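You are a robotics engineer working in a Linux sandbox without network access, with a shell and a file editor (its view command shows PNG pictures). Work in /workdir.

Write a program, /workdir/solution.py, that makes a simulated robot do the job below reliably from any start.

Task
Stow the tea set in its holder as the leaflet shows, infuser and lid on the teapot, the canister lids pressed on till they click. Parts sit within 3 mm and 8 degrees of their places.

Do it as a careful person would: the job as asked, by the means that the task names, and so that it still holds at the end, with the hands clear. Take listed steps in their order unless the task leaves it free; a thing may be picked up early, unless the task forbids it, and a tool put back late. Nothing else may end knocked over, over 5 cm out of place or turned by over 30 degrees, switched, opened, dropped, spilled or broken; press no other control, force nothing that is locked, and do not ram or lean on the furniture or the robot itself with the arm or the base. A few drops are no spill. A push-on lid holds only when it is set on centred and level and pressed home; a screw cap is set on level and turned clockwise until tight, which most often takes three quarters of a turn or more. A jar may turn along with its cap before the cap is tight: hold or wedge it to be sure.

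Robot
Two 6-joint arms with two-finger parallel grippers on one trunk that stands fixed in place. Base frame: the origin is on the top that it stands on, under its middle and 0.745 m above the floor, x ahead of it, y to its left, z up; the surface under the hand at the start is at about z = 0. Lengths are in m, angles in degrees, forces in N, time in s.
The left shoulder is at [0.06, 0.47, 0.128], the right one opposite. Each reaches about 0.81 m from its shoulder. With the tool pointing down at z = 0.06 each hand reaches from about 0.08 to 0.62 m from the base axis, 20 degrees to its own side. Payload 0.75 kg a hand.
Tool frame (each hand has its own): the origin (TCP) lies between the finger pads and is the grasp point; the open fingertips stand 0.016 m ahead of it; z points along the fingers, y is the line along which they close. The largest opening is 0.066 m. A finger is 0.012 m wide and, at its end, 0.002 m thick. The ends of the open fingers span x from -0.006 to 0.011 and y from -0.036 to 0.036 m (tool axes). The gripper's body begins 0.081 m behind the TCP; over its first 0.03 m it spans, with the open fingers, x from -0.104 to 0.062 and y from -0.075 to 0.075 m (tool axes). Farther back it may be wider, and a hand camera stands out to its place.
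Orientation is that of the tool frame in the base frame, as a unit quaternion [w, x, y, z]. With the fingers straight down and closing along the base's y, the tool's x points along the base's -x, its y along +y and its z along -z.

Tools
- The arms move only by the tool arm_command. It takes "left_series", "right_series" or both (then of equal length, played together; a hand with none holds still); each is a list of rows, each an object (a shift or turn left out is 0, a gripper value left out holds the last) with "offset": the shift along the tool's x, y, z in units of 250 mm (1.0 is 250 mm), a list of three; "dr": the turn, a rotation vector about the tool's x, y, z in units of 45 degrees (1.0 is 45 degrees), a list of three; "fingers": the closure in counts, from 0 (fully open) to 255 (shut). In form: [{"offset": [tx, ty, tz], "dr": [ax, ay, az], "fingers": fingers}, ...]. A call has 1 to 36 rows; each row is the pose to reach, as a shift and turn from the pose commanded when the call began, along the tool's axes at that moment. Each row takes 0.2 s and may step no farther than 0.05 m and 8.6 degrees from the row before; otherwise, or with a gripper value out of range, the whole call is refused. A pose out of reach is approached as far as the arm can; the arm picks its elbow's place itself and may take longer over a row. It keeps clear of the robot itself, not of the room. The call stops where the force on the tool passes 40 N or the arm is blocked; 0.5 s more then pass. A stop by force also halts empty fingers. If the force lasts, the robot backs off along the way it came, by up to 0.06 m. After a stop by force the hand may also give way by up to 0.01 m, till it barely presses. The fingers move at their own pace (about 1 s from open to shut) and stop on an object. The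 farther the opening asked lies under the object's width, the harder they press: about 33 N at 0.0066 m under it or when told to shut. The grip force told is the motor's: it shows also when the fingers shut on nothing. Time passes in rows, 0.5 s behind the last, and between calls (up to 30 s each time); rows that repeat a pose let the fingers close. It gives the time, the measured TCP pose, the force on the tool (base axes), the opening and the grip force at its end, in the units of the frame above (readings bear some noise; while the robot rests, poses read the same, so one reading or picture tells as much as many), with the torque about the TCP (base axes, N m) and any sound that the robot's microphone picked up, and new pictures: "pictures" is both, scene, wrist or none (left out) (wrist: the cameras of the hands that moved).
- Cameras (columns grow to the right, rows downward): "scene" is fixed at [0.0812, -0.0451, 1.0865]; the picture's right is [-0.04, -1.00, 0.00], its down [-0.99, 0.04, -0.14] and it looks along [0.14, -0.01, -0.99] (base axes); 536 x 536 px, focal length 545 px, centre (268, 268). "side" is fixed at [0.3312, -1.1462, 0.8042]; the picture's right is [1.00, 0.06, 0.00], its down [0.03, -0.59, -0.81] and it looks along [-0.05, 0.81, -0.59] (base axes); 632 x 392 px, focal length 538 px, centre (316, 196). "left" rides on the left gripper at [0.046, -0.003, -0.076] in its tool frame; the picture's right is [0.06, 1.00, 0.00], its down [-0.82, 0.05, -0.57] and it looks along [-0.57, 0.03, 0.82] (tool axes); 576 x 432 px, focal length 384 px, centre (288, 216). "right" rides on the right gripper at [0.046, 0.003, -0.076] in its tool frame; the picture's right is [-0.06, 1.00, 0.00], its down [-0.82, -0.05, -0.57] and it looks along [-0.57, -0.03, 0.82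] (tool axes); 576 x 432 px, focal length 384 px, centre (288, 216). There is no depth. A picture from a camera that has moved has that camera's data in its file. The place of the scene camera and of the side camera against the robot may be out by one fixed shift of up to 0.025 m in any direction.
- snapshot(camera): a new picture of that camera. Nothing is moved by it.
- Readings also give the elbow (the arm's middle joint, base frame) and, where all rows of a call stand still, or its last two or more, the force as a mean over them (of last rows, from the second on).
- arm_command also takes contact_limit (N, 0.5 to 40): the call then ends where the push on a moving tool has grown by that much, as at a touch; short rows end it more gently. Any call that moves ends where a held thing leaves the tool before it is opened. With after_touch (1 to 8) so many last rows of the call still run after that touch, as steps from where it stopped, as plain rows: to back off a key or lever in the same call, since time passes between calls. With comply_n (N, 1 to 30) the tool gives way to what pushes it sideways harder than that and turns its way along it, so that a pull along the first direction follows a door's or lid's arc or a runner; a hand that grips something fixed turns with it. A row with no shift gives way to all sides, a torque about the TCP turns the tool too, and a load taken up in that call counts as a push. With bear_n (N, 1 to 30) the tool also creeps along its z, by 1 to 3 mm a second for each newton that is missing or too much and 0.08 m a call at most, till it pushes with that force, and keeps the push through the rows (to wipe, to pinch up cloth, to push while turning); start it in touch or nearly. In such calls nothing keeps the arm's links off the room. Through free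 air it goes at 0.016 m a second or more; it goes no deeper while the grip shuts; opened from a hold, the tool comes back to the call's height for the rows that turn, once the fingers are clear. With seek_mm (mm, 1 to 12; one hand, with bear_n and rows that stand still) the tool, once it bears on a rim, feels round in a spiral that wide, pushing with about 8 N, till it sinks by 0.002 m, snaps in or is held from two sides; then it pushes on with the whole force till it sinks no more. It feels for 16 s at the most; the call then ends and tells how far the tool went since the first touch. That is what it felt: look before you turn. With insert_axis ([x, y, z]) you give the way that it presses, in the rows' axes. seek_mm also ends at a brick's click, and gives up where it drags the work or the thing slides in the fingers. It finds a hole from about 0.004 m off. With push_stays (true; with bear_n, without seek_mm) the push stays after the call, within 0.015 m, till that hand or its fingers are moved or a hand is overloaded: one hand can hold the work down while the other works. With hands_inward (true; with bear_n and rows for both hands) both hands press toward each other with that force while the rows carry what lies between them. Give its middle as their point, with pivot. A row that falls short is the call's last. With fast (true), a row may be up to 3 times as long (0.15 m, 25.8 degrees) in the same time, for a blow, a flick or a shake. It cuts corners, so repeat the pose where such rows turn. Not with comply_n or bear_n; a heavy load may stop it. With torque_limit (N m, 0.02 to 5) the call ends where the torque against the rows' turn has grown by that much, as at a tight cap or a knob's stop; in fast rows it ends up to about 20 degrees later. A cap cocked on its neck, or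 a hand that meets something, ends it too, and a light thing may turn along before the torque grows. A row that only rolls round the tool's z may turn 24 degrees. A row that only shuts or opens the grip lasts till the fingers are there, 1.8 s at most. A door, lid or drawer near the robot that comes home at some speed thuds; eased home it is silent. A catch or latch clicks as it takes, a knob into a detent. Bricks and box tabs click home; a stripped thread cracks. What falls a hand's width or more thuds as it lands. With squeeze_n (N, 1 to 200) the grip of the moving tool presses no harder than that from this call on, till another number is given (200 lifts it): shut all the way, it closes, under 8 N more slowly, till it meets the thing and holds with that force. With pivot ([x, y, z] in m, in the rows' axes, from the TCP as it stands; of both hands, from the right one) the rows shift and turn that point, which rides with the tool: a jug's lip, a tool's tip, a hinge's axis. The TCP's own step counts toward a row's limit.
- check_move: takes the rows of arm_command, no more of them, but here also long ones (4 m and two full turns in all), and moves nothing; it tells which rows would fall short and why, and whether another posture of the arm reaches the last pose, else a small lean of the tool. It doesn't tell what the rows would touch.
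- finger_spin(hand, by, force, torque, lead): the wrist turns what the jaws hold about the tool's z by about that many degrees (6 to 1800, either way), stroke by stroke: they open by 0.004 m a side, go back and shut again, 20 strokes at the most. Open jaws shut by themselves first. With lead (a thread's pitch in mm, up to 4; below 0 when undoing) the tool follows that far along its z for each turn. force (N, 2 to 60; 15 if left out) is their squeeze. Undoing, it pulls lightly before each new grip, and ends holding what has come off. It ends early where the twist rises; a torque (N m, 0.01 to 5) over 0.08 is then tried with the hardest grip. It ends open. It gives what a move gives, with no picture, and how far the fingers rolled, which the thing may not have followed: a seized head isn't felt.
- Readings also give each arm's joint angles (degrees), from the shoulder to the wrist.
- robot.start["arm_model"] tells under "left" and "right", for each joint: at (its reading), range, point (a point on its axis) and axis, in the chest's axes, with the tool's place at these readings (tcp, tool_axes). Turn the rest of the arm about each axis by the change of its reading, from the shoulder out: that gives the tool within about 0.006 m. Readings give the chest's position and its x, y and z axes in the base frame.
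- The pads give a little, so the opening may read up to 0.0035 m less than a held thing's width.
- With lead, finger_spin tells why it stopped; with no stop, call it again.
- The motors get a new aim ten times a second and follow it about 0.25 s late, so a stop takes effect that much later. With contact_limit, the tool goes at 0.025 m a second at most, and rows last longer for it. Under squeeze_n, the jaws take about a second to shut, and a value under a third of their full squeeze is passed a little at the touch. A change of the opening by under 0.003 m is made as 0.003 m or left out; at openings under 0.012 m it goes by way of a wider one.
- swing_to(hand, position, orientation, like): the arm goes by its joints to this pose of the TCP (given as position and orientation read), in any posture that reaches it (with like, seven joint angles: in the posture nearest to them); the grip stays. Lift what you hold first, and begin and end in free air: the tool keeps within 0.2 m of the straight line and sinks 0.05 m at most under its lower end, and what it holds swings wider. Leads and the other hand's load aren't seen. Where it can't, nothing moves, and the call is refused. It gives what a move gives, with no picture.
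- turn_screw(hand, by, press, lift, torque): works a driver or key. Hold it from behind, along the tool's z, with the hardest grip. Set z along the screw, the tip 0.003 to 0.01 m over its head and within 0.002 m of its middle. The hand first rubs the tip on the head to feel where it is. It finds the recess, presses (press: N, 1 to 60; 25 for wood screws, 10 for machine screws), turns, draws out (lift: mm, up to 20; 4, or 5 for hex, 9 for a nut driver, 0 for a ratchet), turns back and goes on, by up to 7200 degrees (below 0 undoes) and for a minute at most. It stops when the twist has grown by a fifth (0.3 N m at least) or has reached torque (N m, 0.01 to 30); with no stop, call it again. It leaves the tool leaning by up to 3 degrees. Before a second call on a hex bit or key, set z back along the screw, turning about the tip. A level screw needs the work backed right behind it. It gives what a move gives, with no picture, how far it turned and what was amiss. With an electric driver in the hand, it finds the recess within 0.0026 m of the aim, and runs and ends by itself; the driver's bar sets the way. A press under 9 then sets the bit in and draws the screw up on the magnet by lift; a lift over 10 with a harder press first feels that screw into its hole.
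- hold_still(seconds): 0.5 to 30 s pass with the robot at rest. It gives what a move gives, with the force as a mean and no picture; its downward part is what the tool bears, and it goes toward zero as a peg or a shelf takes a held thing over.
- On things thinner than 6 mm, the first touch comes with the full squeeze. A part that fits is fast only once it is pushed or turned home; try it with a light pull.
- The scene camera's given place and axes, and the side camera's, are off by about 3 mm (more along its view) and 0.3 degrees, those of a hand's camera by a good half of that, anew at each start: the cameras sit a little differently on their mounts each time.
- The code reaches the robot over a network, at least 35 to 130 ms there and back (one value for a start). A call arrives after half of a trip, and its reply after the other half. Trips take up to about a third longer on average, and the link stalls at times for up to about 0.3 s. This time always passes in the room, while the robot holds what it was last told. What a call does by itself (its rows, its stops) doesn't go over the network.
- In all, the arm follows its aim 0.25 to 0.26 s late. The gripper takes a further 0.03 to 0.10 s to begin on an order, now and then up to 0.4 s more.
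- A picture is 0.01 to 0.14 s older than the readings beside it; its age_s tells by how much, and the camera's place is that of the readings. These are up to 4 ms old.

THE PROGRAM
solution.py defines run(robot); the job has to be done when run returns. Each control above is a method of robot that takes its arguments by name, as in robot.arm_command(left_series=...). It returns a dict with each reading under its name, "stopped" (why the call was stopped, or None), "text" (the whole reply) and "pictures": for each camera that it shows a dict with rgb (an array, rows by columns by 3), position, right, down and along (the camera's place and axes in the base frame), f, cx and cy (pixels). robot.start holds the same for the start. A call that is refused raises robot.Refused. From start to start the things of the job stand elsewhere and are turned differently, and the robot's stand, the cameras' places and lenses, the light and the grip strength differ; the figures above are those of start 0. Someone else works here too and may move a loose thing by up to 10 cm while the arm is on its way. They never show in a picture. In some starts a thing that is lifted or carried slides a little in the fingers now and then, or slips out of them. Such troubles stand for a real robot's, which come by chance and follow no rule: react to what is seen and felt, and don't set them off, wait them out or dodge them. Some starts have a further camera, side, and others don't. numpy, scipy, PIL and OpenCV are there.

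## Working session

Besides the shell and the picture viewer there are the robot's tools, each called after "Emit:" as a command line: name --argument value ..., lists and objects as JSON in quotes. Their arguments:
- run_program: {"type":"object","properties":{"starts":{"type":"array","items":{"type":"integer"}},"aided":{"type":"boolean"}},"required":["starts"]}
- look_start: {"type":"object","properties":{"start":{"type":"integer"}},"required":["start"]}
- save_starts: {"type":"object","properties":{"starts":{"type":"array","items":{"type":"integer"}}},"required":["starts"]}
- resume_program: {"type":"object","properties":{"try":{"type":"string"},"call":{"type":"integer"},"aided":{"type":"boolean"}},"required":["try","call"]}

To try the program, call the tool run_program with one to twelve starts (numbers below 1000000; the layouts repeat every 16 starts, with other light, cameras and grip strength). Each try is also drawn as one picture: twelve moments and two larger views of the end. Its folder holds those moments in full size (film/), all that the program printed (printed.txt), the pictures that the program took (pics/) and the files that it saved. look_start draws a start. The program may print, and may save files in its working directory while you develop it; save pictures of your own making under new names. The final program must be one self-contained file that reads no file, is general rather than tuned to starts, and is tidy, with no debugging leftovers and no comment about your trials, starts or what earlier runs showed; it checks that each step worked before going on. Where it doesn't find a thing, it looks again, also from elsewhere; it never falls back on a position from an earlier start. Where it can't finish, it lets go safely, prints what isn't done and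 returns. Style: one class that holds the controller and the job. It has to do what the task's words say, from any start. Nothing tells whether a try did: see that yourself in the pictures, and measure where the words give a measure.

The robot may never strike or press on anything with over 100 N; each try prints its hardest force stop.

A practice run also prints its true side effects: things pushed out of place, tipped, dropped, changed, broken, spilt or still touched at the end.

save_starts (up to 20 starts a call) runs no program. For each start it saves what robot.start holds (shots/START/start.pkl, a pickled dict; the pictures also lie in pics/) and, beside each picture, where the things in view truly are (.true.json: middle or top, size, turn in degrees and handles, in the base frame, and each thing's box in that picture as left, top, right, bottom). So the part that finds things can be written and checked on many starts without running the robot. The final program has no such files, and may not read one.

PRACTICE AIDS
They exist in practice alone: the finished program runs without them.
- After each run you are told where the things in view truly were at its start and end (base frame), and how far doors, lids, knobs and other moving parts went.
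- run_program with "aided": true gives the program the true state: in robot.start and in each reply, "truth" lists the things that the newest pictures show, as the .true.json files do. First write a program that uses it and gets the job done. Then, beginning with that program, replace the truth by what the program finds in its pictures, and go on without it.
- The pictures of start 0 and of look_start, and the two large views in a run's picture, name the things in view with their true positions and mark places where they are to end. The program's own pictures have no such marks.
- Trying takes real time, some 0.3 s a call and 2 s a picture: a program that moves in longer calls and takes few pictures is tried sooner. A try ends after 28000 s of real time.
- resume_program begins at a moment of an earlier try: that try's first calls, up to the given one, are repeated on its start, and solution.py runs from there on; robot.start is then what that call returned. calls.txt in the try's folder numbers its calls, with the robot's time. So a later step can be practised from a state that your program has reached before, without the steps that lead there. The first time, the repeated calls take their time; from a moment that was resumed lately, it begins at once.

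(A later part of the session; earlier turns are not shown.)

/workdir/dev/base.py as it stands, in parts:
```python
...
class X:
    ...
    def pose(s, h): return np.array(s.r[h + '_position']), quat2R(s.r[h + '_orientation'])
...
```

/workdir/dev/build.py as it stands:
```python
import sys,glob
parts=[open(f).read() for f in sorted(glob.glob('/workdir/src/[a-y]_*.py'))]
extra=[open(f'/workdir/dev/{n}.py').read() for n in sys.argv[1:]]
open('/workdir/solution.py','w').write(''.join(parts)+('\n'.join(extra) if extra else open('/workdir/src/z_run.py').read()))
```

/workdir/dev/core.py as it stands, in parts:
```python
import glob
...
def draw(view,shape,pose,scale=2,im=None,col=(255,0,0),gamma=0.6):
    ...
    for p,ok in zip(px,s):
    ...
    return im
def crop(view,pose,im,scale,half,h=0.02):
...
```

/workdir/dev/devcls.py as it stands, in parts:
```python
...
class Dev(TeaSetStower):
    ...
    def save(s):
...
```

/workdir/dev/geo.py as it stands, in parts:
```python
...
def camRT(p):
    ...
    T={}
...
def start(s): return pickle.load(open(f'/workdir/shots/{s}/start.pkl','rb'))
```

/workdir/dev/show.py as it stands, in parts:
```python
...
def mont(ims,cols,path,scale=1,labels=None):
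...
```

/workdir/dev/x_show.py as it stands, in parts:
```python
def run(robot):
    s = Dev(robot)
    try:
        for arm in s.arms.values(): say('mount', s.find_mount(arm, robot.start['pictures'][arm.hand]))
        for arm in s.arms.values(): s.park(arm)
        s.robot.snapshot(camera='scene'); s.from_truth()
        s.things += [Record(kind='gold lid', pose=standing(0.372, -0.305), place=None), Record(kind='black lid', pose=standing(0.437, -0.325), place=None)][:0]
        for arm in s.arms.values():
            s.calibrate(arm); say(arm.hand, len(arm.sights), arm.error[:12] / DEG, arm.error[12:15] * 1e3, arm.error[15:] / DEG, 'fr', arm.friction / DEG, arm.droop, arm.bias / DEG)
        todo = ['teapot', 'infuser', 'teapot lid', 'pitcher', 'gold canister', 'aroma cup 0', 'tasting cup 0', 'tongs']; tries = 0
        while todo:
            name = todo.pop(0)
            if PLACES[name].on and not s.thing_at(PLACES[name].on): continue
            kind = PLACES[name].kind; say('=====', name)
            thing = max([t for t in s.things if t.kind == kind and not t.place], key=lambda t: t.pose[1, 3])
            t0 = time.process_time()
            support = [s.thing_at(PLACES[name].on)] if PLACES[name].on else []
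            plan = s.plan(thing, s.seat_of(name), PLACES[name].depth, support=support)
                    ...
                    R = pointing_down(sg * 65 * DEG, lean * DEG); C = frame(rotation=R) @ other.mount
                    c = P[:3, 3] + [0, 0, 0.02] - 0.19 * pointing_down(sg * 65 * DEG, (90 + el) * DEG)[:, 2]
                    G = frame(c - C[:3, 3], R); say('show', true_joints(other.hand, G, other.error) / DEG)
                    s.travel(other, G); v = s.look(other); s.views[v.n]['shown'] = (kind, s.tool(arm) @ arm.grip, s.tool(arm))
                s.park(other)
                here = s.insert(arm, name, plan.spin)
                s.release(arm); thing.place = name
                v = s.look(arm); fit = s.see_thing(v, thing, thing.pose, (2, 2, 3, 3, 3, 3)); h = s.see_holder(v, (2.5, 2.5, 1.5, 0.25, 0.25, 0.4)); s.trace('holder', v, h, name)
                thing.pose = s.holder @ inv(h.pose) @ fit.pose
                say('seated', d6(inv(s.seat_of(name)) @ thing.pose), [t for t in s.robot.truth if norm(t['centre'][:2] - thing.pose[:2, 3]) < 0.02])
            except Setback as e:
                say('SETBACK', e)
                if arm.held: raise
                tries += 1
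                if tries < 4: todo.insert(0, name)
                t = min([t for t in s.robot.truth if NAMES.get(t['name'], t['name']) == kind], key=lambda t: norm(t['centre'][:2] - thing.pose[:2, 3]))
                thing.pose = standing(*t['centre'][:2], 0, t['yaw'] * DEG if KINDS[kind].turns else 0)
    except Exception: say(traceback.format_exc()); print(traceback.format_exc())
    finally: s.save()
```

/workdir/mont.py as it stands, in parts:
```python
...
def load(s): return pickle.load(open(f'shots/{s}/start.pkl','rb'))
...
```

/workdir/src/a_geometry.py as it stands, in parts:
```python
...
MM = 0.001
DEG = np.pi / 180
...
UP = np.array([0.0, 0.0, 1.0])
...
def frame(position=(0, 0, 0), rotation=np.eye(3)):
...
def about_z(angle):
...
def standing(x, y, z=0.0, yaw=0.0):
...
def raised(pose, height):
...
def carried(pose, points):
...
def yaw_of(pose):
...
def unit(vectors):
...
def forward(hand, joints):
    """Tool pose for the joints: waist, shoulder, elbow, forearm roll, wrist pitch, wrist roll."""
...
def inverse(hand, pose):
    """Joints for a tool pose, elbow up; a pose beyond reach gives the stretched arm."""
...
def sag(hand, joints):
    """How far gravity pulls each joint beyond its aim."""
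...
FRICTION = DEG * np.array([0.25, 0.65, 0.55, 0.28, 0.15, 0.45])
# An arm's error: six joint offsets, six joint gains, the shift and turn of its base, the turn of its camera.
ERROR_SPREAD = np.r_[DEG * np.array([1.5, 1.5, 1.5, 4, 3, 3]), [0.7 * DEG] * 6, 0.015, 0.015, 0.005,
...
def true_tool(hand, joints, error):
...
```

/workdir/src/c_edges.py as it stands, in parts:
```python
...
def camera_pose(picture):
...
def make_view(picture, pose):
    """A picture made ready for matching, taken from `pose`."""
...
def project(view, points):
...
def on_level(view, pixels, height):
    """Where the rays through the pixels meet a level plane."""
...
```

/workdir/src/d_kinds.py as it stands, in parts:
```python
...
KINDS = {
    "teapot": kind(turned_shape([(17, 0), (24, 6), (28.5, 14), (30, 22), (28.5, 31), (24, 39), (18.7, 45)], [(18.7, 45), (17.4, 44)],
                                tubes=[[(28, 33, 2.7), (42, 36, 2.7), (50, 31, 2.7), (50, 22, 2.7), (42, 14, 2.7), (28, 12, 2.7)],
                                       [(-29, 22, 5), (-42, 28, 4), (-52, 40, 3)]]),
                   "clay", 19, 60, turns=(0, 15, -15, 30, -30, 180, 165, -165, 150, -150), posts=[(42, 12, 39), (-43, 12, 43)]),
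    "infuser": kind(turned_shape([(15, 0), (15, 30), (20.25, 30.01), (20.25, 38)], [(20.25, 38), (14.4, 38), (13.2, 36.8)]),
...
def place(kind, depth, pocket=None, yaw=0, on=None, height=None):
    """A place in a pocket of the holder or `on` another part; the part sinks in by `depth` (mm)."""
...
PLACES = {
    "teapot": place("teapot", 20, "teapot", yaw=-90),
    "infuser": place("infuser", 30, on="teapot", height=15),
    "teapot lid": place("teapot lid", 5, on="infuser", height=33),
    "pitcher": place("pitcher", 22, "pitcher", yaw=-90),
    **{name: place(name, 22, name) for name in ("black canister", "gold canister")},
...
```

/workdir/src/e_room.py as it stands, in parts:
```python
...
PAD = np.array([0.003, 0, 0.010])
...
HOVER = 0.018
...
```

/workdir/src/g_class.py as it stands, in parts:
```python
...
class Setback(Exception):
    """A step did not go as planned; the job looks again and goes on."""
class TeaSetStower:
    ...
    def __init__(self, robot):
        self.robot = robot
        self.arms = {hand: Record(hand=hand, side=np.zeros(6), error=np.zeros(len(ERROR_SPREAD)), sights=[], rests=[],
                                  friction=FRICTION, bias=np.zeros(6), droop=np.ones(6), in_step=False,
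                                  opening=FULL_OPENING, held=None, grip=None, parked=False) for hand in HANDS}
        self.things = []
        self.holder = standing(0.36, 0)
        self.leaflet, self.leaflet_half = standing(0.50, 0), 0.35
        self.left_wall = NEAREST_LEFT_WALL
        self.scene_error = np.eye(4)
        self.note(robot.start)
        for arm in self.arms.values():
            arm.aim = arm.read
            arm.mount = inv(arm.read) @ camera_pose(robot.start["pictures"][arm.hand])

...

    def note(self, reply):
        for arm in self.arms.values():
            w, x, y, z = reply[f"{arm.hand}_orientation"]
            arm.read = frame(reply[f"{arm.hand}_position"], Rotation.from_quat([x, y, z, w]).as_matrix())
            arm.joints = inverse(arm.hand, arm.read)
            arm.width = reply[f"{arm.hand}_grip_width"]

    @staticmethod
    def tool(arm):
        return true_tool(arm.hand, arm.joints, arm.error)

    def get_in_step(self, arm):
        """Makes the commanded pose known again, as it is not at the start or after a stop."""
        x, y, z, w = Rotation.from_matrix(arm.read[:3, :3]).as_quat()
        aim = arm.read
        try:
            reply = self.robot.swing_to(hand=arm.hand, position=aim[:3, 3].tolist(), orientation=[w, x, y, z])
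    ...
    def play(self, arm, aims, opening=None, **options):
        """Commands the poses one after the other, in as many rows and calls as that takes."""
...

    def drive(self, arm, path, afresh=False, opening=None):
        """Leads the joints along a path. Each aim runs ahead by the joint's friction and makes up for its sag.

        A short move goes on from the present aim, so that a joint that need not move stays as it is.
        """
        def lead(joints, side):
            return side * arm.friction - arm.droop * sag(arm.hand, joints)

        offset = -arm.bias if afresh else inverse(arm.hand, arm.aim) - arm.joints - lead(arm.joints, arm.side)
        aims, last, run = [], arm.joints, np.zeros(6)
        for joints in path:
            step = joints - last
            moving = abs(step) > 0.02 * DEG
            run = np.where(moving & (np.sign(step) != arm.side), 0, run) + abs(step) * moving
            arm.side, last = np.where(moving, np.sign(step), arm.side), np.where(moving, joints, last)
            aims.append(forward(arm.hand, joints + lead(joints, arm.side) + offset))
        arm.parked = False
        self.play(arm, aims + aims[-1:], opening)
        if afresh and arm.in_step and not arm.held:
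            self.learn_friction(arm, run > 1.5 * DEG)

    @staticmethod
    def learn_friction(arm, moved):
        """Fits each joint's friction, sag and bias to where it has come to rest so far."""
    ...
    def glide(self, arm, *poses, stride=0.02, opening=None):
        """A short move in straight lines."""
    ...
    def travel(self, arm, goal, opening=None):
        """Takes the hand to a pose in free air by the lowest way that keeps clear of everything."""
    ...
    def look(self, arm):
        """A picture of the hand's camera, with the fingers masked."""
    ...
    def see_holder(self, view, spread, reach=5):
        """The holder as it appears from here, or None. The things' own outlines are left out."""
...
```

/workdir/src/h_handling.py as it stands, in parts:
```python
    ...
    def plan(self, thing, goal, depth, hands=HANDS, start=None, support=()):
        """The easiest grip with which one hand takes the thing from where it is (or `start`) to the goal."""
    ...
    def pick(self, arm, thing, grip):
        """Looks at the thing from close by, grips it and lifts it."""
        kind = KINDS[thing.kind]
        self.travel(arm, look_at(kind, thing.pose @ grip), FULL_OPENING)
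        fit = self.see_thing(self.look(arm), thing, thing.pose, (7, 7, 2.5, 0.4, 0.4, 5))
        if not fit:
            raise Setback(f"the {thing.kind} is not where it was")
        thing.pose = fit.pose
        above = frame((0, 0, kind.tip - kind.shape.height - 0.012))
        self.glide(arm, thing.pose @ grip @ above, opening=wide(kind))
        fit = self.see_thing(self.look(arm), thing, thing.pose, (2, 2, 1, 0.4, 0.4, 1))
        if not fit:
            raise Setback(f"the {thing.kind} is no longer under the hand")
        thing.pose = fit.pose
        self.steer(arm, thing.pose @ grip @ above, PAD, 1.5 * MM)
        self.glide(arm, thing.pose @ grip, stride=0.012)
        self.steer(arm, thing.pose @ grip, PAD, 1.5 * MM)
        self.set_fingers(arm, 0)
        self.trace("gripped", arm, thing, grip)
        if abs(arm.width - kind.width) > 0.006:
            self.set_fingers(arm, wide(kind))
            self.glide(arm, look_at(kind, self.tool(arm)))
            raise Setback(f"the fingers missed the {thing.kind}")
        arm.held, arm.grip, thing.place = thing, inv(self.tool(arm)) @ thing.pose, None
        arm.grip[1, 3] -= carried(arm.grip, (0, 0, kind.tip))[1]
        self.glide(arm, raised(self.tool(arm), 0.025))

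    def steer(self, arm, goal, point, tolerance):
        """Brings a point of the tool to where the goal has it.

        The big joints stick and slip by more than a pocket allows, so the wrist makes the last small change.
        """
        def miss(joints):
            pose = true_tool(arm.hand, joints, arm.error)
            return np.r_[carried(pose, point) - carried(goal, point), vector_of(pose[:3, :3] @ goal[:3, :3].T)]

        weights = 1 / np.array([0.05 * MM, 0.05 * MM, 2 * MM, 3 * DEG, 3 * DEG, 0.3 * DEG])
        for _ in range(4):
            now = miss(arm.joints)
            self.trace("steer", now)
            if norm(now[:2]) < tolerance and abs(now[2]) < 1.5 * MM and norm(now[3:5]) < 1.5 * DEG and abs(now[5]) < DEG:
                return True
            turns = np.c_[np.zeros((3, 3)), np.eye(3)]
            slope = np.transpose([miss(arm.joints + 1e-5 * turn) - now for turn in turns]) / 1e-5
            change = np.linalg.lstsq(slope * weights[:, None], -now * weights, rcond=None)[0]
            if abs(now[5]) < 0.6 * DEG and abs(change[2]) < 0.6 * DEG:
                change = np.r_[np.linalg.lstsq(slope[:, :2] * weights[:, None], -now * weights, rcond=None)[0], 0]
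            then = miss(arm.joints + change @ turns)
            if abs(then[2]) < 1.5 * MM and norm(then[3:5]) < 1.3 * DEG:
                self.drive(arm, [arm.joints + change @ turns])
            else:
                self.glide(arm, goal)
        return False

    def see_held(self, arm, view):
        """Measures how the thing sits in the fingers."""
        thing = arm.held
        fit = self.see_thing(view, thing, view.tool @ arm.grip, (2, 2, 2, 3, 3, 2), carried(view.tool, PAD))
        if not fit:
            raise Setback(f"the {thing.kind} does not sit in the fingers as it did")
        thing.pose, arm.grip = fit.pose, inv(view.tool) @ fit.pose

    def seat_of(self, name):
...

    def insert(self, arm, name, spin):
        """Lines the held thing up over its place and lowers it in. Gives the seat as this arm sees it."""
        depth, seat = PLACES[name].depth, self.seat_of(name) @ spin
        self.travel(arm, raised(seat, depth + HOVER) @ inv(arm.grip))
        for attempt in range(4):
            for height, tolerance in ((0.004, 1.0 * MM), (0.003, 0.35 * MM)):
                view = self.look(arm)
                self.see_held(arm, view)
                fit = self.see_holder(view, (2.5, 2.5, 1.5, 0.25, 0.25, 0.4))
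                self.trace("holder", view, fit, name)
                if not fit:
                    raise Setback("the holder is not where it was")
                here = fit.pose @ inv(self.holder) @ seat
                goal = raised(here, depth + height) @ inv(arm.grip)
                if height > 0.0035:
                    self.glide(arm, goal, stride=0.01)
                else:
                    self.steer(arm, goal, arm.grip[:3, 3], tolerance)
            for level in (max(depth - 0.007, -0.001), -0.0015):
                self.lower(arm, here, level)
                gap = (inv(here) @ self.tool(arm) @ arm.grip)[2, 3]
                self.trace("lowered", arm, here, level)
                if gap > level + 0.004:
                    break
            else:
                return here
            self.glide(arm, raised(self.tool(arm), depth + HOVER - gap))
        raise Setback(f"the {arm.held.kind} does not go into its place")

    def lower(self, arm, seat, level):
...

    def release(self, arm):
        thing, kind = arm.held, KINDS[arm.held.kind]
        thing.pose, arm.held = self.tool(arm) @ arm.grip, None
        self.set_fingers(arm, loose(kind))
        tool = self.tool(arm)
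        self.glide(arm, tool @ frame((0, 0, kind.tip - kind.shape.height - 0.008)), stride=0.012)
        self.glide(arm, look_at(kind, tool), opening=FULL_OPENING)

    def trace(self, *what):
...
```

```bash
cd /workdir/dev; cat > an6.py <<'E'
from refine import *
import sys
rec=pickle.load(open(sys.argv[1]+'/rec.pkl','rb'))
for m in sorted({r[1] for r in rec}):
        R=[r for r in rec if r[1]==m]; E1=np.array([r[3] for r in R]);E2=np.array([r[4] for r in R])
        print(m,len(R),'steps',[len(r[6])-1 for r in R],'first mean',E1.mean(0),'sd',E1.std(0),'lat',np.sqrt((E1[:,:2]**2).sum(1).mean()).round(2),' second mean',E2.mean(0),'sd',E2.std(0),'lat',np.sort(np.hypot(*E2[:,:2].T)).round(1))
        for r in R[:4]: print('    ',' '.join('(%.1f %.1f)'%tuple(h) for h in r[6]))
E
python an6.py ../runs/013_start13
```

```text
E 14 steps [0, 10, 1, 10, 10, 10, 10, 10, 10, 9, 10, 10, 10, 8] first mean [ 0.32  0.05 -3.04] sd [0.68 0.55 1.7 ] lat 0.94  second mean [1.41 0.12 2.01] sd [1.15 0.72 1.81] lat [0.5 0.5 0.8 1.  1.  1.2 1.7 1.9 1.9 2.1 2.7 2.9 3.  3.2]
     (0.2 -0.0)
     (2.0 -0.2) (-0.1 -0.4) (-0.1 -0.4) (-0.3 -0.4) (-0.3 -0.5) (-0.5 -0.3) (-0.6 -0.4) (-1.4 -0.4) (-1.4 -0.3) (0.5 -0.4) (0.8 -0.4)
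     (0.7 1.4) (-0.1 0.3)
     (0.4 0.5) (0.3 0.6) (0.2 0.6) (-0.3 0.6) (-0.3 0.6) (-0.3 0.6) (-0.4 0.5) (-0.6 0.5) (-1.0 0.4) (-0.8 -0.0) (-0.7 -0.1)
F 14 steps [10, 10, 2, 0, 2, 4, 6, 3, 1, 6, 3, 10, 0, 10] first mean [-0.24  0.08 -2.04] sd [0.45 0.23 2.09] lat 0.57  second mean [0.46 0.01 1.76] sd [0.89 0.38 1.23] lat [0.2 0.2 0.4 0.4 0.7 0.8 0.8 0.9 0.9 0.9 1.1 1.5 1.9 2.1]
     (1.7 -0.4) (0.3 0.6) (-1.0 -0.4) (-1.5 -0.5) (0.7 -0.4) (0.7 0.2) (0.6 0.2) (-0.7 0.2) (-0.8 0.2) (-0.8 0.2) (-1.4 -0.0)
     (1.8 -0.5) (0.5 -0.1) (-0.9 0.3) (-0.6 0.4) (0.6 -0.7) (0.5 -0.6) (0.1 0.6) (-1.0 0.5) (-1.4 0.2) (0.6 0.1) (0.6 0.1)
     (0.0 1.5) (-0.1 0.4) (-0.1 0.3)
     (-0.2 0.3)
G 14 steps [2, 5, 10, 3, 10, 10, 7, 0, 10, 9, 0, 10, 10, 9] first mean [ 0.03  0.03 -3.09] sd [0.45 0.38 1.02] lat 0.59  second mean [ 1.   -0.1   1.74] sd [1.14 0.53 1.22] lat [0.4 0.5 0.5 0.7 1.  1.  1.2 1.4 1.5 2.  2.1 2.3 2.6 2.6]
     (0.7 -2.7) (0.1 -1.1) (0.0 -0.3)
     (1.7 0.9) (0.8 0.8) (0.0 0.5) (-0.2 0.5) (-0.3 0.5) (-0.4 0.1)
     (0.6 -0.5) (0.5 -0.5) (0.2 -0.6) (-0.3 -0.6) (-0.2 -0.5) (-0.4 0.1) (-0.5 0.2) (-0.5 0.2) (-0.4 0.3) (-0.5 0.3) (-0.8 0.4)
     (0.6 -1.5) (0.5 -1.4) (0.4 -0.4) (0.0 -0.3)
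H 14 steps [7, 10, 2, 3, 10, 8, 10, 2, 5, 0, 4, 10, 0, 1] first mean [-0.07  0.09 -1.93] sd [0.27 0.27 1.53] lat 0.39  second mean [-0.57  0.26  0.36] sd [0.7  0.45 0.97] lat [0.3 0.3 0.4 0.5 0.6 0.7 0.7 0.9 1.  1.  1.1 1.4 1.8 2. ]
     (2.1 0.0) (-0.3 -0.4) (-0.4 -0.4) (-0.8 -0.5) (0.5 -0.6) (1.0 -0.5) (0.9 -0.4) (0.1 -0.3)
     (0.7 2.3) (0.4 -0.4) (0.3 -0.5) (0.1 -0.5) (-0.4 -0.5) (-0.5 -0.4) (-0.7 -0.4) (-0.5 -0.5) (0.8 -0.0) (1.6 0.5) (-0.4 0.6)
     (1.1 -0.2) (1.0 -0.0) (0.2 0.2)
     (0.7 0.5) (0.6 0.4) (0.3 0.3) (0.1 0.2)
```

```bash
cd /workdir/dev; cat > t2.py <<'E'
from core import *
from geo import *
from show import mont
import glob
S=start(13); p=S['pictures']['scene']; v=make_view(p,camera_pose(p))
im=cv2.resize(p['rgb'],None,fx=2,fy=2,interpolation=cv2.INTER_CUBIC)
for x in np.arange(0,0.61,0.1):
    for y in np.arange(-0.5,0.51,0.1):
        c=project(v,[x,y,0.014])*2; cv2.drawMarker(im,tuple(c.astype(int)),(255,0,0),0,6); cv2.putText(im,'%.1f,%.1f'%(x,y),tuple(c.astype(int)+3),0,0.35,(255,255,0),1)
from PIL import Image
Image.fromarray(im[100:900]).save('../v/a.png')
E
python t2.py
```

```text
(no output)
```

View /workdir/v/a.png

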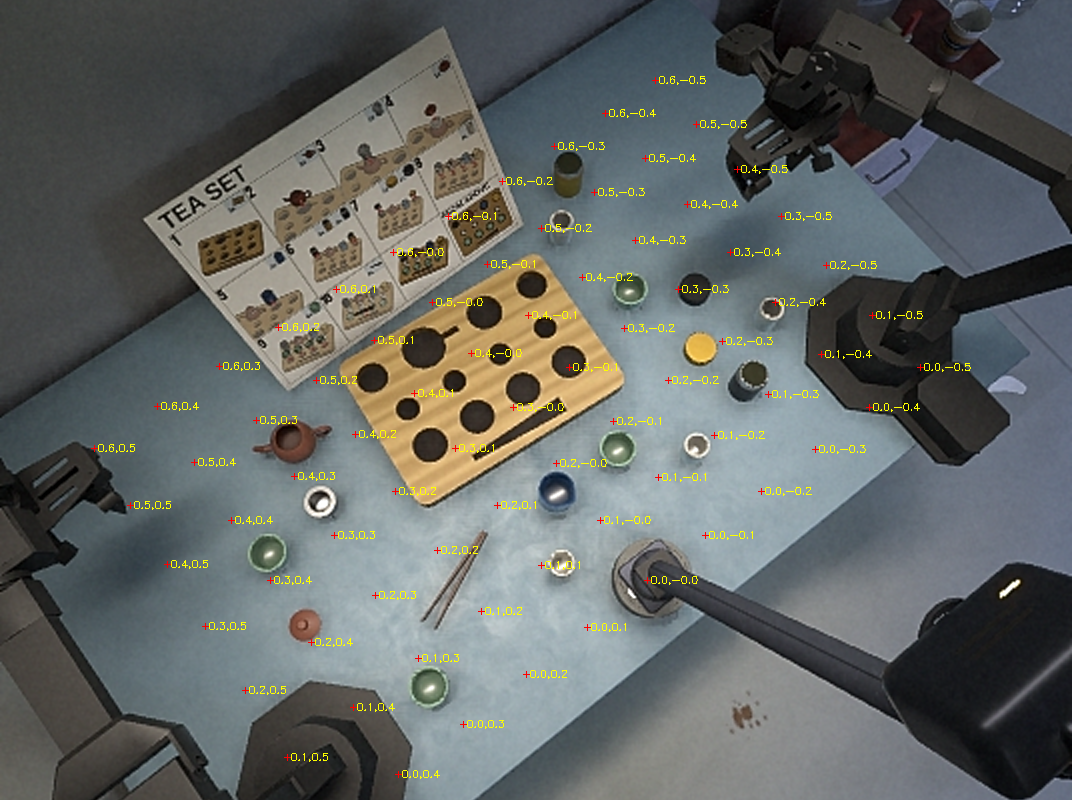

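```bash
cd /workdir; python - <<'E'
import re
p='src/g_class.py'; s=open(p).read()
old=s[s.index("    def drive(self"):s.index("    @staticmethod\n    def learn_friction")]
new='''    def drive(self, arm, path, afresh=False, opening=None):
        """Leads the joints along a path. Each aim runs ahead by the joint's friction and makes up for its sag.

        A short move goes on from the present aim, so that a joint that need not move stays as it is.
        """
        def lead(joints):
            return arm.side * arm.friction - arm.droop * sag(arm.hand, joints)

        shown = inverse(arm.hand, arm.aim) - arm.joints - lead(arm.joints)
        arm.offset = -arm.bias if afresh else arm.offset + TRUST * (shown - arm.offset)
        aims, last = [], arm.joints
        for joints in path:
            step = np.where(abs(joints - last) > 0.02 * DEG, joints - last, 0)
            arm.side, last = np.clip(arm.side + BRISKNESS * step / arm.friction, -1, 1), last + step
            aims.append(forward(arm.hand, joints + lead(joints) + arm.offset))
        moved = (abs(path[-1] - arm.joints) > 1.5 * DEG) & (abs(arm.side) == 1)
        arm.parked = False
        self.play(arm, aims + aims[-1:], opening)
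        if afresh and arm.in_step and not arm.held:
            self.learn_friction(arm, moved)

'''
s=s.replace(old,new).replace("friction=FRICTION, bias=np.zeros(6), droop","friction=FRICTION, bias=np.zeros(6), offset=np.zeros(6), droop")
open(p,'w').write(s)
p='src/a_geometry.py'; s=open(p).read()
s=s.replace('''# An arm's error:''','''# For each joint: how briskly its aim crosses the friction when it turns back, and how much of its last miss is made up.
BRISKNESS, TRUST = np.array([1.2, 20, 20, 1.2, 20, 1.2]), np.array([1, 0.5, 0.5, 1, 0.5, 1])
# An arm's error:''')
open(p,'w').write(s)
p='src/h_handling.py'; s=open(p).read()
old=s[s.index("    def steer(self"):s.index("    def see_held")]
new='''    def steer(self, arm, point, target, tolerance):
        """Rolls the forearm till a point of the tool is abreast of the target; the waist is too coarse for that."""
        roll = np.eye(6)[3]
        for _ in range(7):
            across = about_z(arm.joints[0])[:, 1]
            here, beside = (carried(true_tool(arm.hand, arm.joints + turn * roll, arm.error), point) for turn in (0, DEG))
            miss = (target - here) @ across
            self.trace("steer", np.r_[about_z(-arm.joints[0]) @ (here - target), 0, 0, 0])
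            if abs(miss) < tolerance:
                return
            if abs(miss) > 3.5 * MM:
                self.glide(arm, frame(miss * across) @ self.tool(arm))
            else:
                self.drive(arm, [arm.joints + 0.7 * DEG * roll * miss / ((beside - here) @ across)])

    def lower(self, arm, point, target):
        """Takes a point of the tool to the target within the arm's upright plane, so that it stays abreast."""
        tool, across = self.tool(arm), about_z(arm.joints[0])[:, 1]
        shift = target - carried(tool, point)
        self.glide(arm, frame(shift - across * (shift @ across)) @ tool, stride=0.006)

'''
s=s.replace(old,new)
s=s.replace('''        self.steer(arm, thing.pose @ grip @ above, PAD, 1.5 * MM)
        self.glide(arm, thing.pose @ grip, stride=0.012)
        self.steer(arm, thing.pose @ grip, PAD, 1.5 * MM)
''','''        self.steer(arm, PAD, carried(thing.pose @ grip @ above, PAD), MM)
        self.glide(arm, thing.pose @ grip, stride=0.012)
''')
old=s[s.index("    def insert(self"):s.index("    def release")]
new='''    def insert(self, arm, name, spin):
        """Lines the held thing up over its place and lowers it in. Gives the seat as this arm sees it."""
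        depth, seat = PLACES[name].depth, self.seat_of(name) @ spin
        self.travel(arm, raised(seat, depth + HOVER) @ inv(arm.grip))
        for attempt in range(4):
            for close in (False, True):
                view = self.look(arm)
                self.see_held(arm, view)
                fit = self.see_holder(view, (2.5, 2.5, 1.5, 0.25, 0.25, 0.4))
                self.trace("holder", view, fit, name)
                if not fit:
                    raise Setback("the holder is not where it was")
                here = fit.pose @ inv(self.holder) @ seat
                if not close:
                    self.glide(arm, raised(here, depth + 0.006) @ inv(arm.grip), stride=0.008)
            foot = arm.grip[:3, 3]
            self.steer(arm, foot, here[:3, 3], 0.35 * MM)
            for level in (max(depth - 0.007, -0.001), -0.006):
                self.lower(arm, foot, here[:3, 3] + level * UP)
                gap = (inv(here) @ self.tool(arm) @ arm.grip)[2, 3]
                self.trace("lowered", arm, here, level)
                if level > 0 and gap > level + 0.004:
                    break
            else:
                return here
            self.glide(arm, raised(self.tool(arm), depth + HOVER - gap))
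        raise Setback(f"the {arm.held.kind} does not go into its place")

'''
s=s.replace(old,new)
open(p,'w').write(s)
p='src/d_kinds.py'; s=open(p).read()
s=s.replace('place("teapot", 20,','place("teapot", 18,')
open(p,'w').write(s)
p='dev/x_show.py'; s=open(p).read()
s=s.replace('''standing(0.372, -0.305), place=None), Record(kind='black lid', pose=standing(0.437, -0.325), place=None)][:0]''','''standing(*GOLD), place=None), Record(kind='black lid', pose=standing(*BLACK), place=None)]''')
s=s.replace("'gold canister', 'aroma cup 0'","'gold canister', 'gold lid', 'aroma cup 0'")
s=s.replace("thing.pose = s.holder @ inv(h.pose) @ fit.pose\n","thing.pose = s.holder @ inv(h.pose) @ (fit or thing).pose; thing.pose = standing(*thing.pose[:3, 3], yaw_of(thing.pose))\n")
s=s.replace("if arm.held: raise","if arm.held: arm.held.place = name; s.glide(arm, here0(s, arm, name, plan), stride=0.006); s.release(arm); continue")
s='''
GOLD, BLACK = (0.2015, -0.258), (0.279, -0.302)
def here0(s, arm, name, plan): return raised(s.seat_of(name) @ plan.spin, PLACES[name].depth) @ inv(arm.grip)
'''+s
open(p,'w').write(s)
E
cd dev; cat > t2.py <<'E'
from core import *
from geo import *
S=start(13); p=S['pictures']['scene']; v=make_view(p,camera_pose(p))
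f=lambda u,w,z: on_level(v,[u/2,(w+100)/2],z)[:2]
off=np.array([0.332,-0.229])-f(630,288,0.036); print(off, np.array([0.128,-0.275])-f(753,376,0.06))
print(f(701,347,0.014)+off,f(694,288,0.014)+off)
E
python t2.py
```

```text
[-0.00623414  0.00767147] [-0.00087907  0.0051416 ]
[ 0.20551891 -0.26171716] [ 0.28252694 -0.31263285]
```

```bash
cd /workdir; sed -i 's/^GOLD, BLACK = .*/GOLD, BLACK = (0.208, -0.263), (0.284, -0.314)/' dev/x_show.py; python dev/build.py devcls x_show
```

```text
(no output)
```

Emit:
run_program --starts '[13]' --aided true

```text
start 13: the program ran to its end; ended at 242 s after 131 calls; force stops 0; side effects: none; picture: runs/014_start13/film.png
truly, at the start (base frame, m): tea set holder middle [0.357, 0.012, 0.015], turned -95.0 degrees; tasting cup middle [0.324, 0.378, 0.018], turned 160.0 degrees; aroma cup middle [0.084, 0.083, 0.025], turned 45.0 degrees; tasting cup middle [0.064, 0.306, 0.018], turned -174.0 degrees; aroma cup middle [0.099, -0.154, 0.025], turned -17.0 degrees; tasting cup middle [0.332, -0.229, 0.018], turned -71.0 degrees; aroma cup middle [0.469, -0.211, 0.025], turned -177.0 degrees; tasting cup middle [0.16, -0.071, 0.018], turned 16.0 degrees; aroma cup middle [0.186, -0.362, 0.025], turned 108.0 degrees; clay teapot middle [0.433, 0.27, 0.023], turned -108.0 degrees; tea infuser middle [0.339, 0.287, 0.019], turned -93.0 degrees; teapot lid middle [0.223, 0.394, 0.013], turned 24.0 degrees; tea pitcher middle [0.162, 0.032, 0.03], turned -163.0 degrees; black tea canister middle [0.128, -0.275, 0.03], turned -103.0 degrees; gold tea canister middle [0.532, -0.273, 0.03], turned 169.0 degrees; pair of tea tongs middle [0.154, 0.201, 0.008], turned 113.0 degrees
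truly, at the end (base frame, m): tea set holder middle [0.357, 0.012, 0.015], turned -95.0 degrees; tasting cup middle [0.324, 0.378, 0.018], turned 160.0 degrees; aroma cup middle [0.084, 0.083, 0.025], turned 45.0 degrees; tasting cup middle [0.064, 0.306, 0.018], turned -174.0 degrees; aroma cup middle [0.099, -0.154, 0.025], turned -17.0 degrees; tasting cup middle [0.332, -0.229, 0.018], turned -71.0 degrees; aroma cup middle [0.469, -0.211, 0.025], turned -177.0 degrees; tasting cup middle [0.16, -0.071, 0.018], turned 16.0 degrees; aroma cup middle [0.186, -0.362, 0.025], turned 108.0 degrees; clay teapot middle [0.437, 0.05, 0.035], turned -94.0 degrees; tea infuser middle [0.438, 0.053, 0.048], turned -114.0 degrees; teapot lid middle [0.439, 0.053, 0.073], turned 50.0 degrees; tea pitcher middle [0.176, 0.012, 0.03], turned -155.0 degrees; black tea canister middle [0.128, -0.275, 0.03], turned -103.0 degrees; gold tea canister middle [0.532, -0.273, 0.03], turned 169.0 degrees; pair of tea tongs middle [0.154, 0.201, 0.008], turned 113.0 degrees
Traceback (most recent call last):
  File "solution.py", line 1094, in run
    s.travel(arm, P @ inv(arm.grip)); s.see_held(arm, s.look(arm)); arm.parked = True
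    ~~~~~~~~^^^^^^^^^^^^^^^^^^^^^^^^
  File "solution.py", line 773, in travel
    self.drive(arm, [true_joints(arm.hand, pose, arm.error) for pose in best.poses], afresh=True, opening=opening)
    ~~~~~~~~~~^^^^^^^^^^^^^^^^^^^^^^^^^^^^^^^^^^^^^^^^^^^^^^^^^^^^^^^^^^^^^^^^^^^^^^^^^^^^^^^^^^^^^^^^^^^^^^^^^^^^
  File "solution.py", line 704, in drive
    self.play(arm, aims + aims[-1:], opening)
    ~~~~~~~~~^^^^^^^^^^^^^^^^^^^^^^^^^^^^^^^^
  File "solution.py", line 684, in play
    raise Setback(f"the {arm.hand} arm was stopped: {reply['stopped'] or 'out of reach'}")
<run_path>.Setback: the right arm was stopped: stopped in row 6 (right hand): the held thing left the tool; the commanded pose is now the measured one

During handling of the above exception, another exception occurred:

Traceback (most recent call last):
  File "solution.py", line 1108, in run
    if arm.held: arm.held.place = name; s.glide(arm, here0(s, arm, name, plan), stride=0.006); s.release(arm); continue
                                                                                               ~~~~~~~~~^^^^^
  File "solution.py", line 996, in release
    self.glide(arm, look_at(kind, tool), opening=FULL_OPENING)
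    ~~~~~~~~~~^^^^^^^^^^^^^^^^^^^^^^^^^^^^^^^^^^^^^^^^^^^^^^^^
  File "solution.py", line 724, in glide
    raise Setback(f"the {arm.hand} arm cannot reach that far")
<run_path>.Setback: the right arm cannot reach that far
```

```bash
cd /workdir; grep -v "^show\|^plan" runs/014_start13/dbg.txt | cut -c1-190 | tail -n +5 | head -190
```

```text
===== teapot
left lean 0.0
  37   73.5 thing sup 0.53 n 164 [-2.56  3.94  1.09 -0.02 -0.01 -1.42] tilt 0.0
  39   76.0 thing sup 0.53 n 148 [ 0.52  0.14 -0.11 -0.01  0.    0.2 ] tilt 0.0
  39   76.0 steer [-1.05 -0.12  0.22  0.    0.    0.  ]
  41   80.1 gripped teapot w 58.8 [-2.16 -1.72  0.69  0.42 -0.26  0.01]
  44   85.2 thing sup 0.64 n 144 [-1.3  -0.87  1.23 -0.16 -0.25  0.93] tilt 0.5
  51  100.3 thing sup 0.67 n 143 [-0.29 -0.05  0.13 -0.01  0.3  -0.31] tilt 0.5
  51  100.3 holder sup 0.94 n 96 [-0.23 -0.18 -0.35 -0.01  0.03  0.04] doubt [0.31 0.26 0.31]
  53  102.6 thing sup 0.66 n 143 [-0.17 -0.08  0.08 -0.07  0.16  0.29] tilt 0.7
  53  102.6 holder sup 0.88 n 119 [ 0.12 -0.12 -0.33  0.01  0.07  0.  ] doubt [0.21 0.23 0.24]
  53  102.6 steer [-1.43 -2.35 17.5   0.    0.    0.  ]
  54  103.9 steer [-1.78 -0.27 17.76  0.    0.    0.  ]
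  55  105.8 lowered to 11.0 [ 0.48  2.35 13.16  0.14  0.51  0.32] F [-2.4, 4.4, -1.2] w 58.8
  56  108.1 lowered to -6.0 [-0.57  1.22  6.49  0.49  0.19  0.35] F [-2.0, 1.0, 9.2] w 58.8
  60  113.5 thing sup 0.56 n 155 [ 0.02 -0.37 -0.89  0.61  0.1  -0.51] tilt 1.1
  60  113.5 holder sup 0.99 n 187 [-0.14  0.26 -0.14  0.02  0.06  0.09] doubt [0.45 0.27 0.31]
seated [-0.17  1.11  5.39  0.    0.   -0.25] [{'name': 'clay teapot', 'centre': [0.437, 0.05, 0.035], 'size': [0.107, 0.06, 0.045], 'yaw': -94.0, 'tilt': 0, 'foot_top_z': [0.012, 0.057]}]
===== infuser
left lean 0.0
  62  116.6 thing sup 0.83 n 114 [ 2.64 -0.73  1.32 -0.05  0.01 -0.  ] tilt 0.0
  64  118.7 thing sup 0.83 n 116 [ 0.24  0.01 -0.58  0.01  0.    0.  ] tilt 0.0
  64  118.7 steer [-0.62 -1.15  0.11  0.    0.    0.  ]
  65  120.0 steer [-0.94  0.07 -0.81  0.    0.    0.  ]
  67  123.1 gripped infuser w 39.6 [ 0.56  1.4   0.78 -0.26  0.14  0.35]
  70  129.2 thing sup 0.89 n 103 [ 0.37  0.03 -0.31  0.12 -0.6  -0.  ] tilt 0.6
  77  144.8 thing sup 0.87 n 103 [-0.27 -0.11  0.04 -0.29  0.39  0.  ] tilt 0.7
  77  144.8 holder sup 0.98 n 56 [-0.29  0.23 -0.15 -0.02  0.04  0.02] doubt [0.5  0.51 0.5 ]
  79  146.9 thing sup 0.84 n 103 [-0.1   0.1   0.08  0.12  0.13  0.  ] tilt 0.9
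  79  146.9 holder sup 0.98 n 47 [-0.31 -0.13 -0.42 -0.   -0.    0.  ] doubt [0.43 0.43 0.42]
  79  146.9 steer [-1.53  2.22 31.17  0.    0.    0.  ]
  80  148.2 steer [-2.39  0.86 28.6   0.    0.    0.  ]
  81  149.3 steer [-4.27 -0.84 29.2   0.    0.    0.  ]
  82  150.3 steer [-3.74 -0.82 29.41  0.    0.    0.  ]
  83  151.4 steer [-3.17  1.37 29.81  0.    0.    0.  ]
  84  152.5 steer [-1.91 -0.05 29.33  0.    0.    0.  ]
  85  154.3 lowered to 23.0 [-0.49 -0.06 25.35 -0.18  0.74  0.19] F [-1.1, 0.4, 1.0] w 39.6
  86  157.0 lowered to -6.0 [ 0.32 -0.11 -2.36 -0.34  0.41  0.27] F [-2.9, 2.7, 3.7] w 39.6
  90  161.8 thing sup 0.83 n 114 [-0.18 -0.1   0.82  0.33 -0.4  -0.  ] tilt 0.0
  90  161.8 holder sup 0.98 n 102 [-0.41  0.17  0.01 -0.02  0.09  0.12] doubt [0.46 0.42 0.46]
seated [ 0.53  0.19 -1.97  0.    0.   75.15] [{'name': 'clay teapot', 'centre': [0.437, 0.05, 0.035], 'size': [0.107, 0.06, 0.045], 'yaw': -94.0, 'tilt': 0, 'foot_top_z': [0.012, 0.057]}, {'
===== teapot lid
left lean 10.000000000000012
  92  166.2 thing sup 0.82 n 61 [ 4.02  0.83  1.99 -0.08 -0.01 -0.  ] tilt 0.1
  94  168.2 thing sup 0.78 n 58 [ 0.47 -0.47 -0.11 -0.03 -0.01  0.  ] tilt 0.1
  94  168.2 steer [-1.39  0.84 -1.96  0.    0.    0.  ]
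  96  171.6 gripped teapot lid w 12.2 [-0.15 -1.    1.03  0.11  0.42  0.46]
  99  176.9 thing sup 0.88 n 32 [ 0.13 -0.63 -1.03 -2.07 -0.42  0.  ] tilt 2.0
 106  192.4 thing sup 0.75 n 32 [-0.13 -0.03 -0.07 -0.78  0.23 -0.  ] tilt 0.9
 106  192.4 holder sup 0.99 n 46 [-0.3   0.27 -0.23 -0.01  0.02  0.  ] doubt [0.53 0.83 0.79]
 108  194.5 thing sup 0.84 n 32 [ 0.08  0.01 -0.04 -0.05 -0.37  0.  ] tilt 0.7
 108  194.5 holder sup 0.99 n 41 [-0.28  0.16 -0.3   0.    0.01 -0.03] doubt [0.49 0.92 0.81]
 108  194.5 steer [ 0.15  1.93 11.24  0.    0.    0.  ]
 109  195.7 steer [-0.38 -2.43  8.99  0.    0.    0.  ]
 110  196.8 steer [-1.2   0.08  7.93  0.    0.    0.  ]
 111  198.7 lowered to -1.0 [ 0.46  0.26  1.51  0.27 -0.56  0.59] F [-0.3, -0.6, 0.6] w 12.2
 112  200.5 lowered to -6.0 [ 0.58 -0.9  -2.01  0.02 -0.61  0.62] F [1.0, 0.1, 9.8] w 12.2
 116  205.5 thing sup 0.77 n 61 [ 0.5  -0.16  0.37 -0.84 -0.21 -0.  ] tilt 1.2
 116  205.5 holder sup 0.98 n 98 [-0.1   0.43 -0.14  0.04  0.06 -0.04] doubt [0.54 0.49 0.49]
seated [ 1.4  -0.29 -1.79  0.    0.   45.62] [{'name': 'clay teapot', 'centre': [0.437, 0.05, 0.035], 'size': [0.107, 0.06, 0.045], 'yaw': -94.0, 'tilt': 0, 'foot_top_z': [0.012, 0.057]}, {'
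===== pitcher
right lean 0.0
 119  214.8 thing sup 0.47 n 118 [-1.37 -1.03 -3.66 -0.03 -0.03 -0.02] tilt 0.0
 121  217.1 thing sup 0.46 n 120 [-1.19 -0.07 -0.98  0.02 -0.09  0.01] tilt 0.1
 121  217.1 steer [-0.38 -1.69  0.56  0.    0.    0.  ]
 122  218.4 steer [-1.33 -1.35 -1.03  0.    0.    0.  ]
 123  219.5 steer [-1.19  0.71 -1.58  0.    0.    0.  ]
 125  223.5 gripped pitcher w 47.4 [-2.67 -1.31 -0.96  0.07 -0.46 -0.09]
   # 127 arm_command stopped in row 6 (right hand): the held thing left the tool; the commanded pose is now the measured one
SETBACK the right arm was stopped: stopped in row 6 (right hand): the held thing left the tool; the commanded pose is now the measured one
Traceback (most recent call last):
  File "solution.py", line 1094, in run
    s.travel(arm, P @ inv(arm.grip)); s.see_held(arm, s.look(arm)); arm.parked = True
    ~~~~~~~~^^^^^^^^^^^^^^^^^^^^^^^^
  File "solution.py", line 773, in travel
    self.drive(arm, [true_joints(arm.hand, pose, arm.error) for pose in best.poses], afresh=True, opening=opening)
    ~~~~~~~~~~^^^^^^^^^^^^^^^^^^^^^^^^^^^^^^^^^^^^^^^^^^^^^^^^^^^^^^^^^^^^^^^^^^^^^^^^^^^^^^^^^^^^^^^^^^^^^^^^^^^^
  File "solution.py", line 704, in drive
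    self.play(arm, aims + aims[-1:], opening)
    ~~~~~~~~~^^^^^^^^^^^^^^^^^^^^^^^^^^^^^^^^
  File "solution.py", line 684, in play
    raise Setback(f"the {arm.hand} arm was stopped: {reply['stopped'] or 'out of reach'}")
<run_path>.Setback: the right arm was stopped: stopped in row 6 (right hand): the held thing left the tool; the commanded pose is now the measured one

During handling of the above exception, another exception occurred:

Traceback (most recent call last):
  File "solution.py", line 1108, in run
    if arm.held: arm.held.place = name; s.glide(arm, here0(s, arm, name, plan), stride=0.006); s.release(arm); continue
                                                                                               ~~~~~~~~~^^^^^
  File "solution.py", line 996, in release
    self.glide(arm, look_at(kind, tool), opening=FULL_OPENING)
    ~~~~~~~~~~^^^^^^^^^^^^^^^^^^^^^^^^^^^^^^^^^^^^^^^^^^^^^^^^
  File "solution.py", line 724, in glide
    raise Setback(f"the {arm.hand} arm cannot reach that far")
<run_path>.Setback: the right arm cannot reach that far
```

```bash
cd /workdir/dev; cat > t3.py <<'E'
from refine import *
from show import mont
import sys
V=pickle.load(open(sys.argv[1]+'/views.pkl','rb'))
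st=pickle.load(open(sys.argv[1]+'/log.pkl','rb'))[0][2]
def view_of(d):
    p=st['pictures'][d['hand']]; return make_view(dict(rgb=d['rgb'],f=p['f'],cx=p['cx'],cy=p['cy']),d['pose'])
if __name__=='__main__':
  ims=[];lab=[]
  for n,d in V.items():
    if 'shown' in d:
        k,P,T=d['shown']; v=view_of(d); im=draw(v,KINDS[k].shape,P,scale=3,gamma=0.5); ims.append(crop(v,P,im,3,300,KINDS[k].shape.height/2)); lab.append(n)
  mont(ims,3,'../v/a.png',0.75,lab)
E
python t3.py ../runs/014_start13
```

```text
(no output)
```

View /workdir/v/a.png

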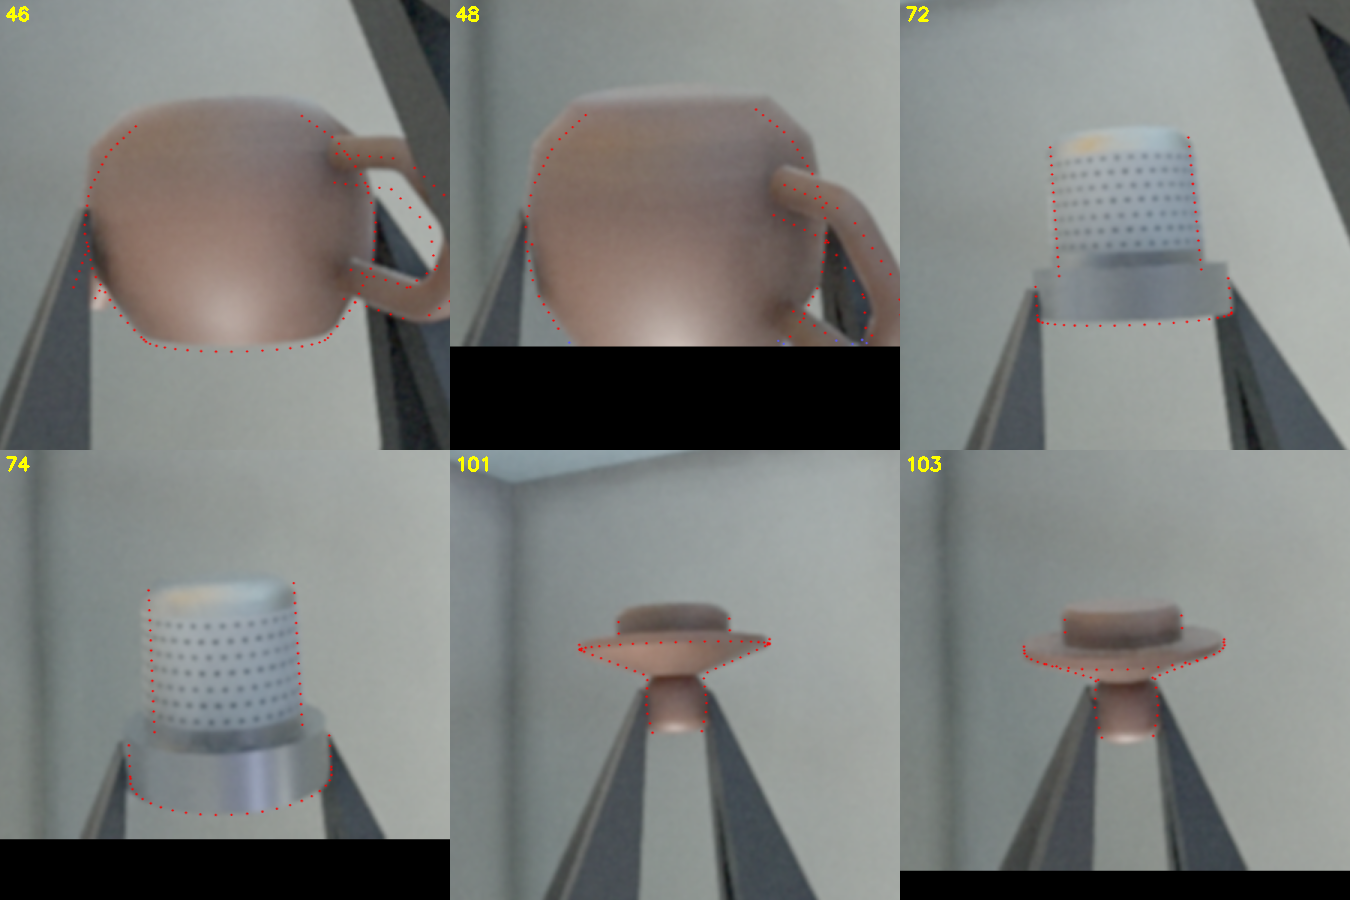

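```bash
cd /workdir/dev; cat > t4.py <<'E'
from t3 import *
def rect(v,P,xr=(-36,36),zr=(-6,66),res=10,axis=None):
    eye=carried(inv(P),v.pose[:3,3]); d=unit(eye[:2]); side=np.array([-d[1],d[0],0]) if axis is None else np.array(axis,float)
    xs=np.arange(xr[0],xr[1],1/res)+0.5/res; zs=np.arange(zr[1],zr[0],-1/res)-0.5/res
    pts=(xs[None,:,None]*side+zs[:,None,None]*UP)*MM
    uv=project(v,carried(P,pts)); im=cv2.remap(v.rgb,(uv-0.5).astype(np.float32),None,cv2.INTER_CUBIC)
    lo,hi=np.percentile(im,[1,99.8]); im=np.clip((im-lo)/(hi-lo),0,1)**0.7*255; im=im.astype(np.uint8).copy()
    for x in range(-100,101,5):
        for z in range(-10,71,5):
            p=(int((x-xr[0])*res),int((zr[1]-z)*res)); cv2.circle(im,p,2 if x%10==0 and z%10==0 else 1,(255,255,0) if x and z else (0,255,0),-1)
    print('eye',eye*1e3)
    return im
if __name__=='__main__':
    ims=[];ns=[int(a) for a in sys.argv[2:]]
    for n in ns:
        d=V[n]; k,P,T=d['shown']; ims.append(rect(view_of(d),P,zr=(-6,KINDS[k].shape.height*1e3+6),res=9))
    mont(ims,2,'../v/a.png',1,ns)
E
python t4.py ../runs/014_start13 46 48 72 74 101 103
```

```text
eye [132.2  136.82  16.62]
eye [139.96 115.54 -30.55]
eye [186.76 -47.08  21.31]
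eye [171.39 -64.75 -26.95]
eye [  71.98 -172.86   15.75]
eye [  71.83 -166.65  -30.91]
```

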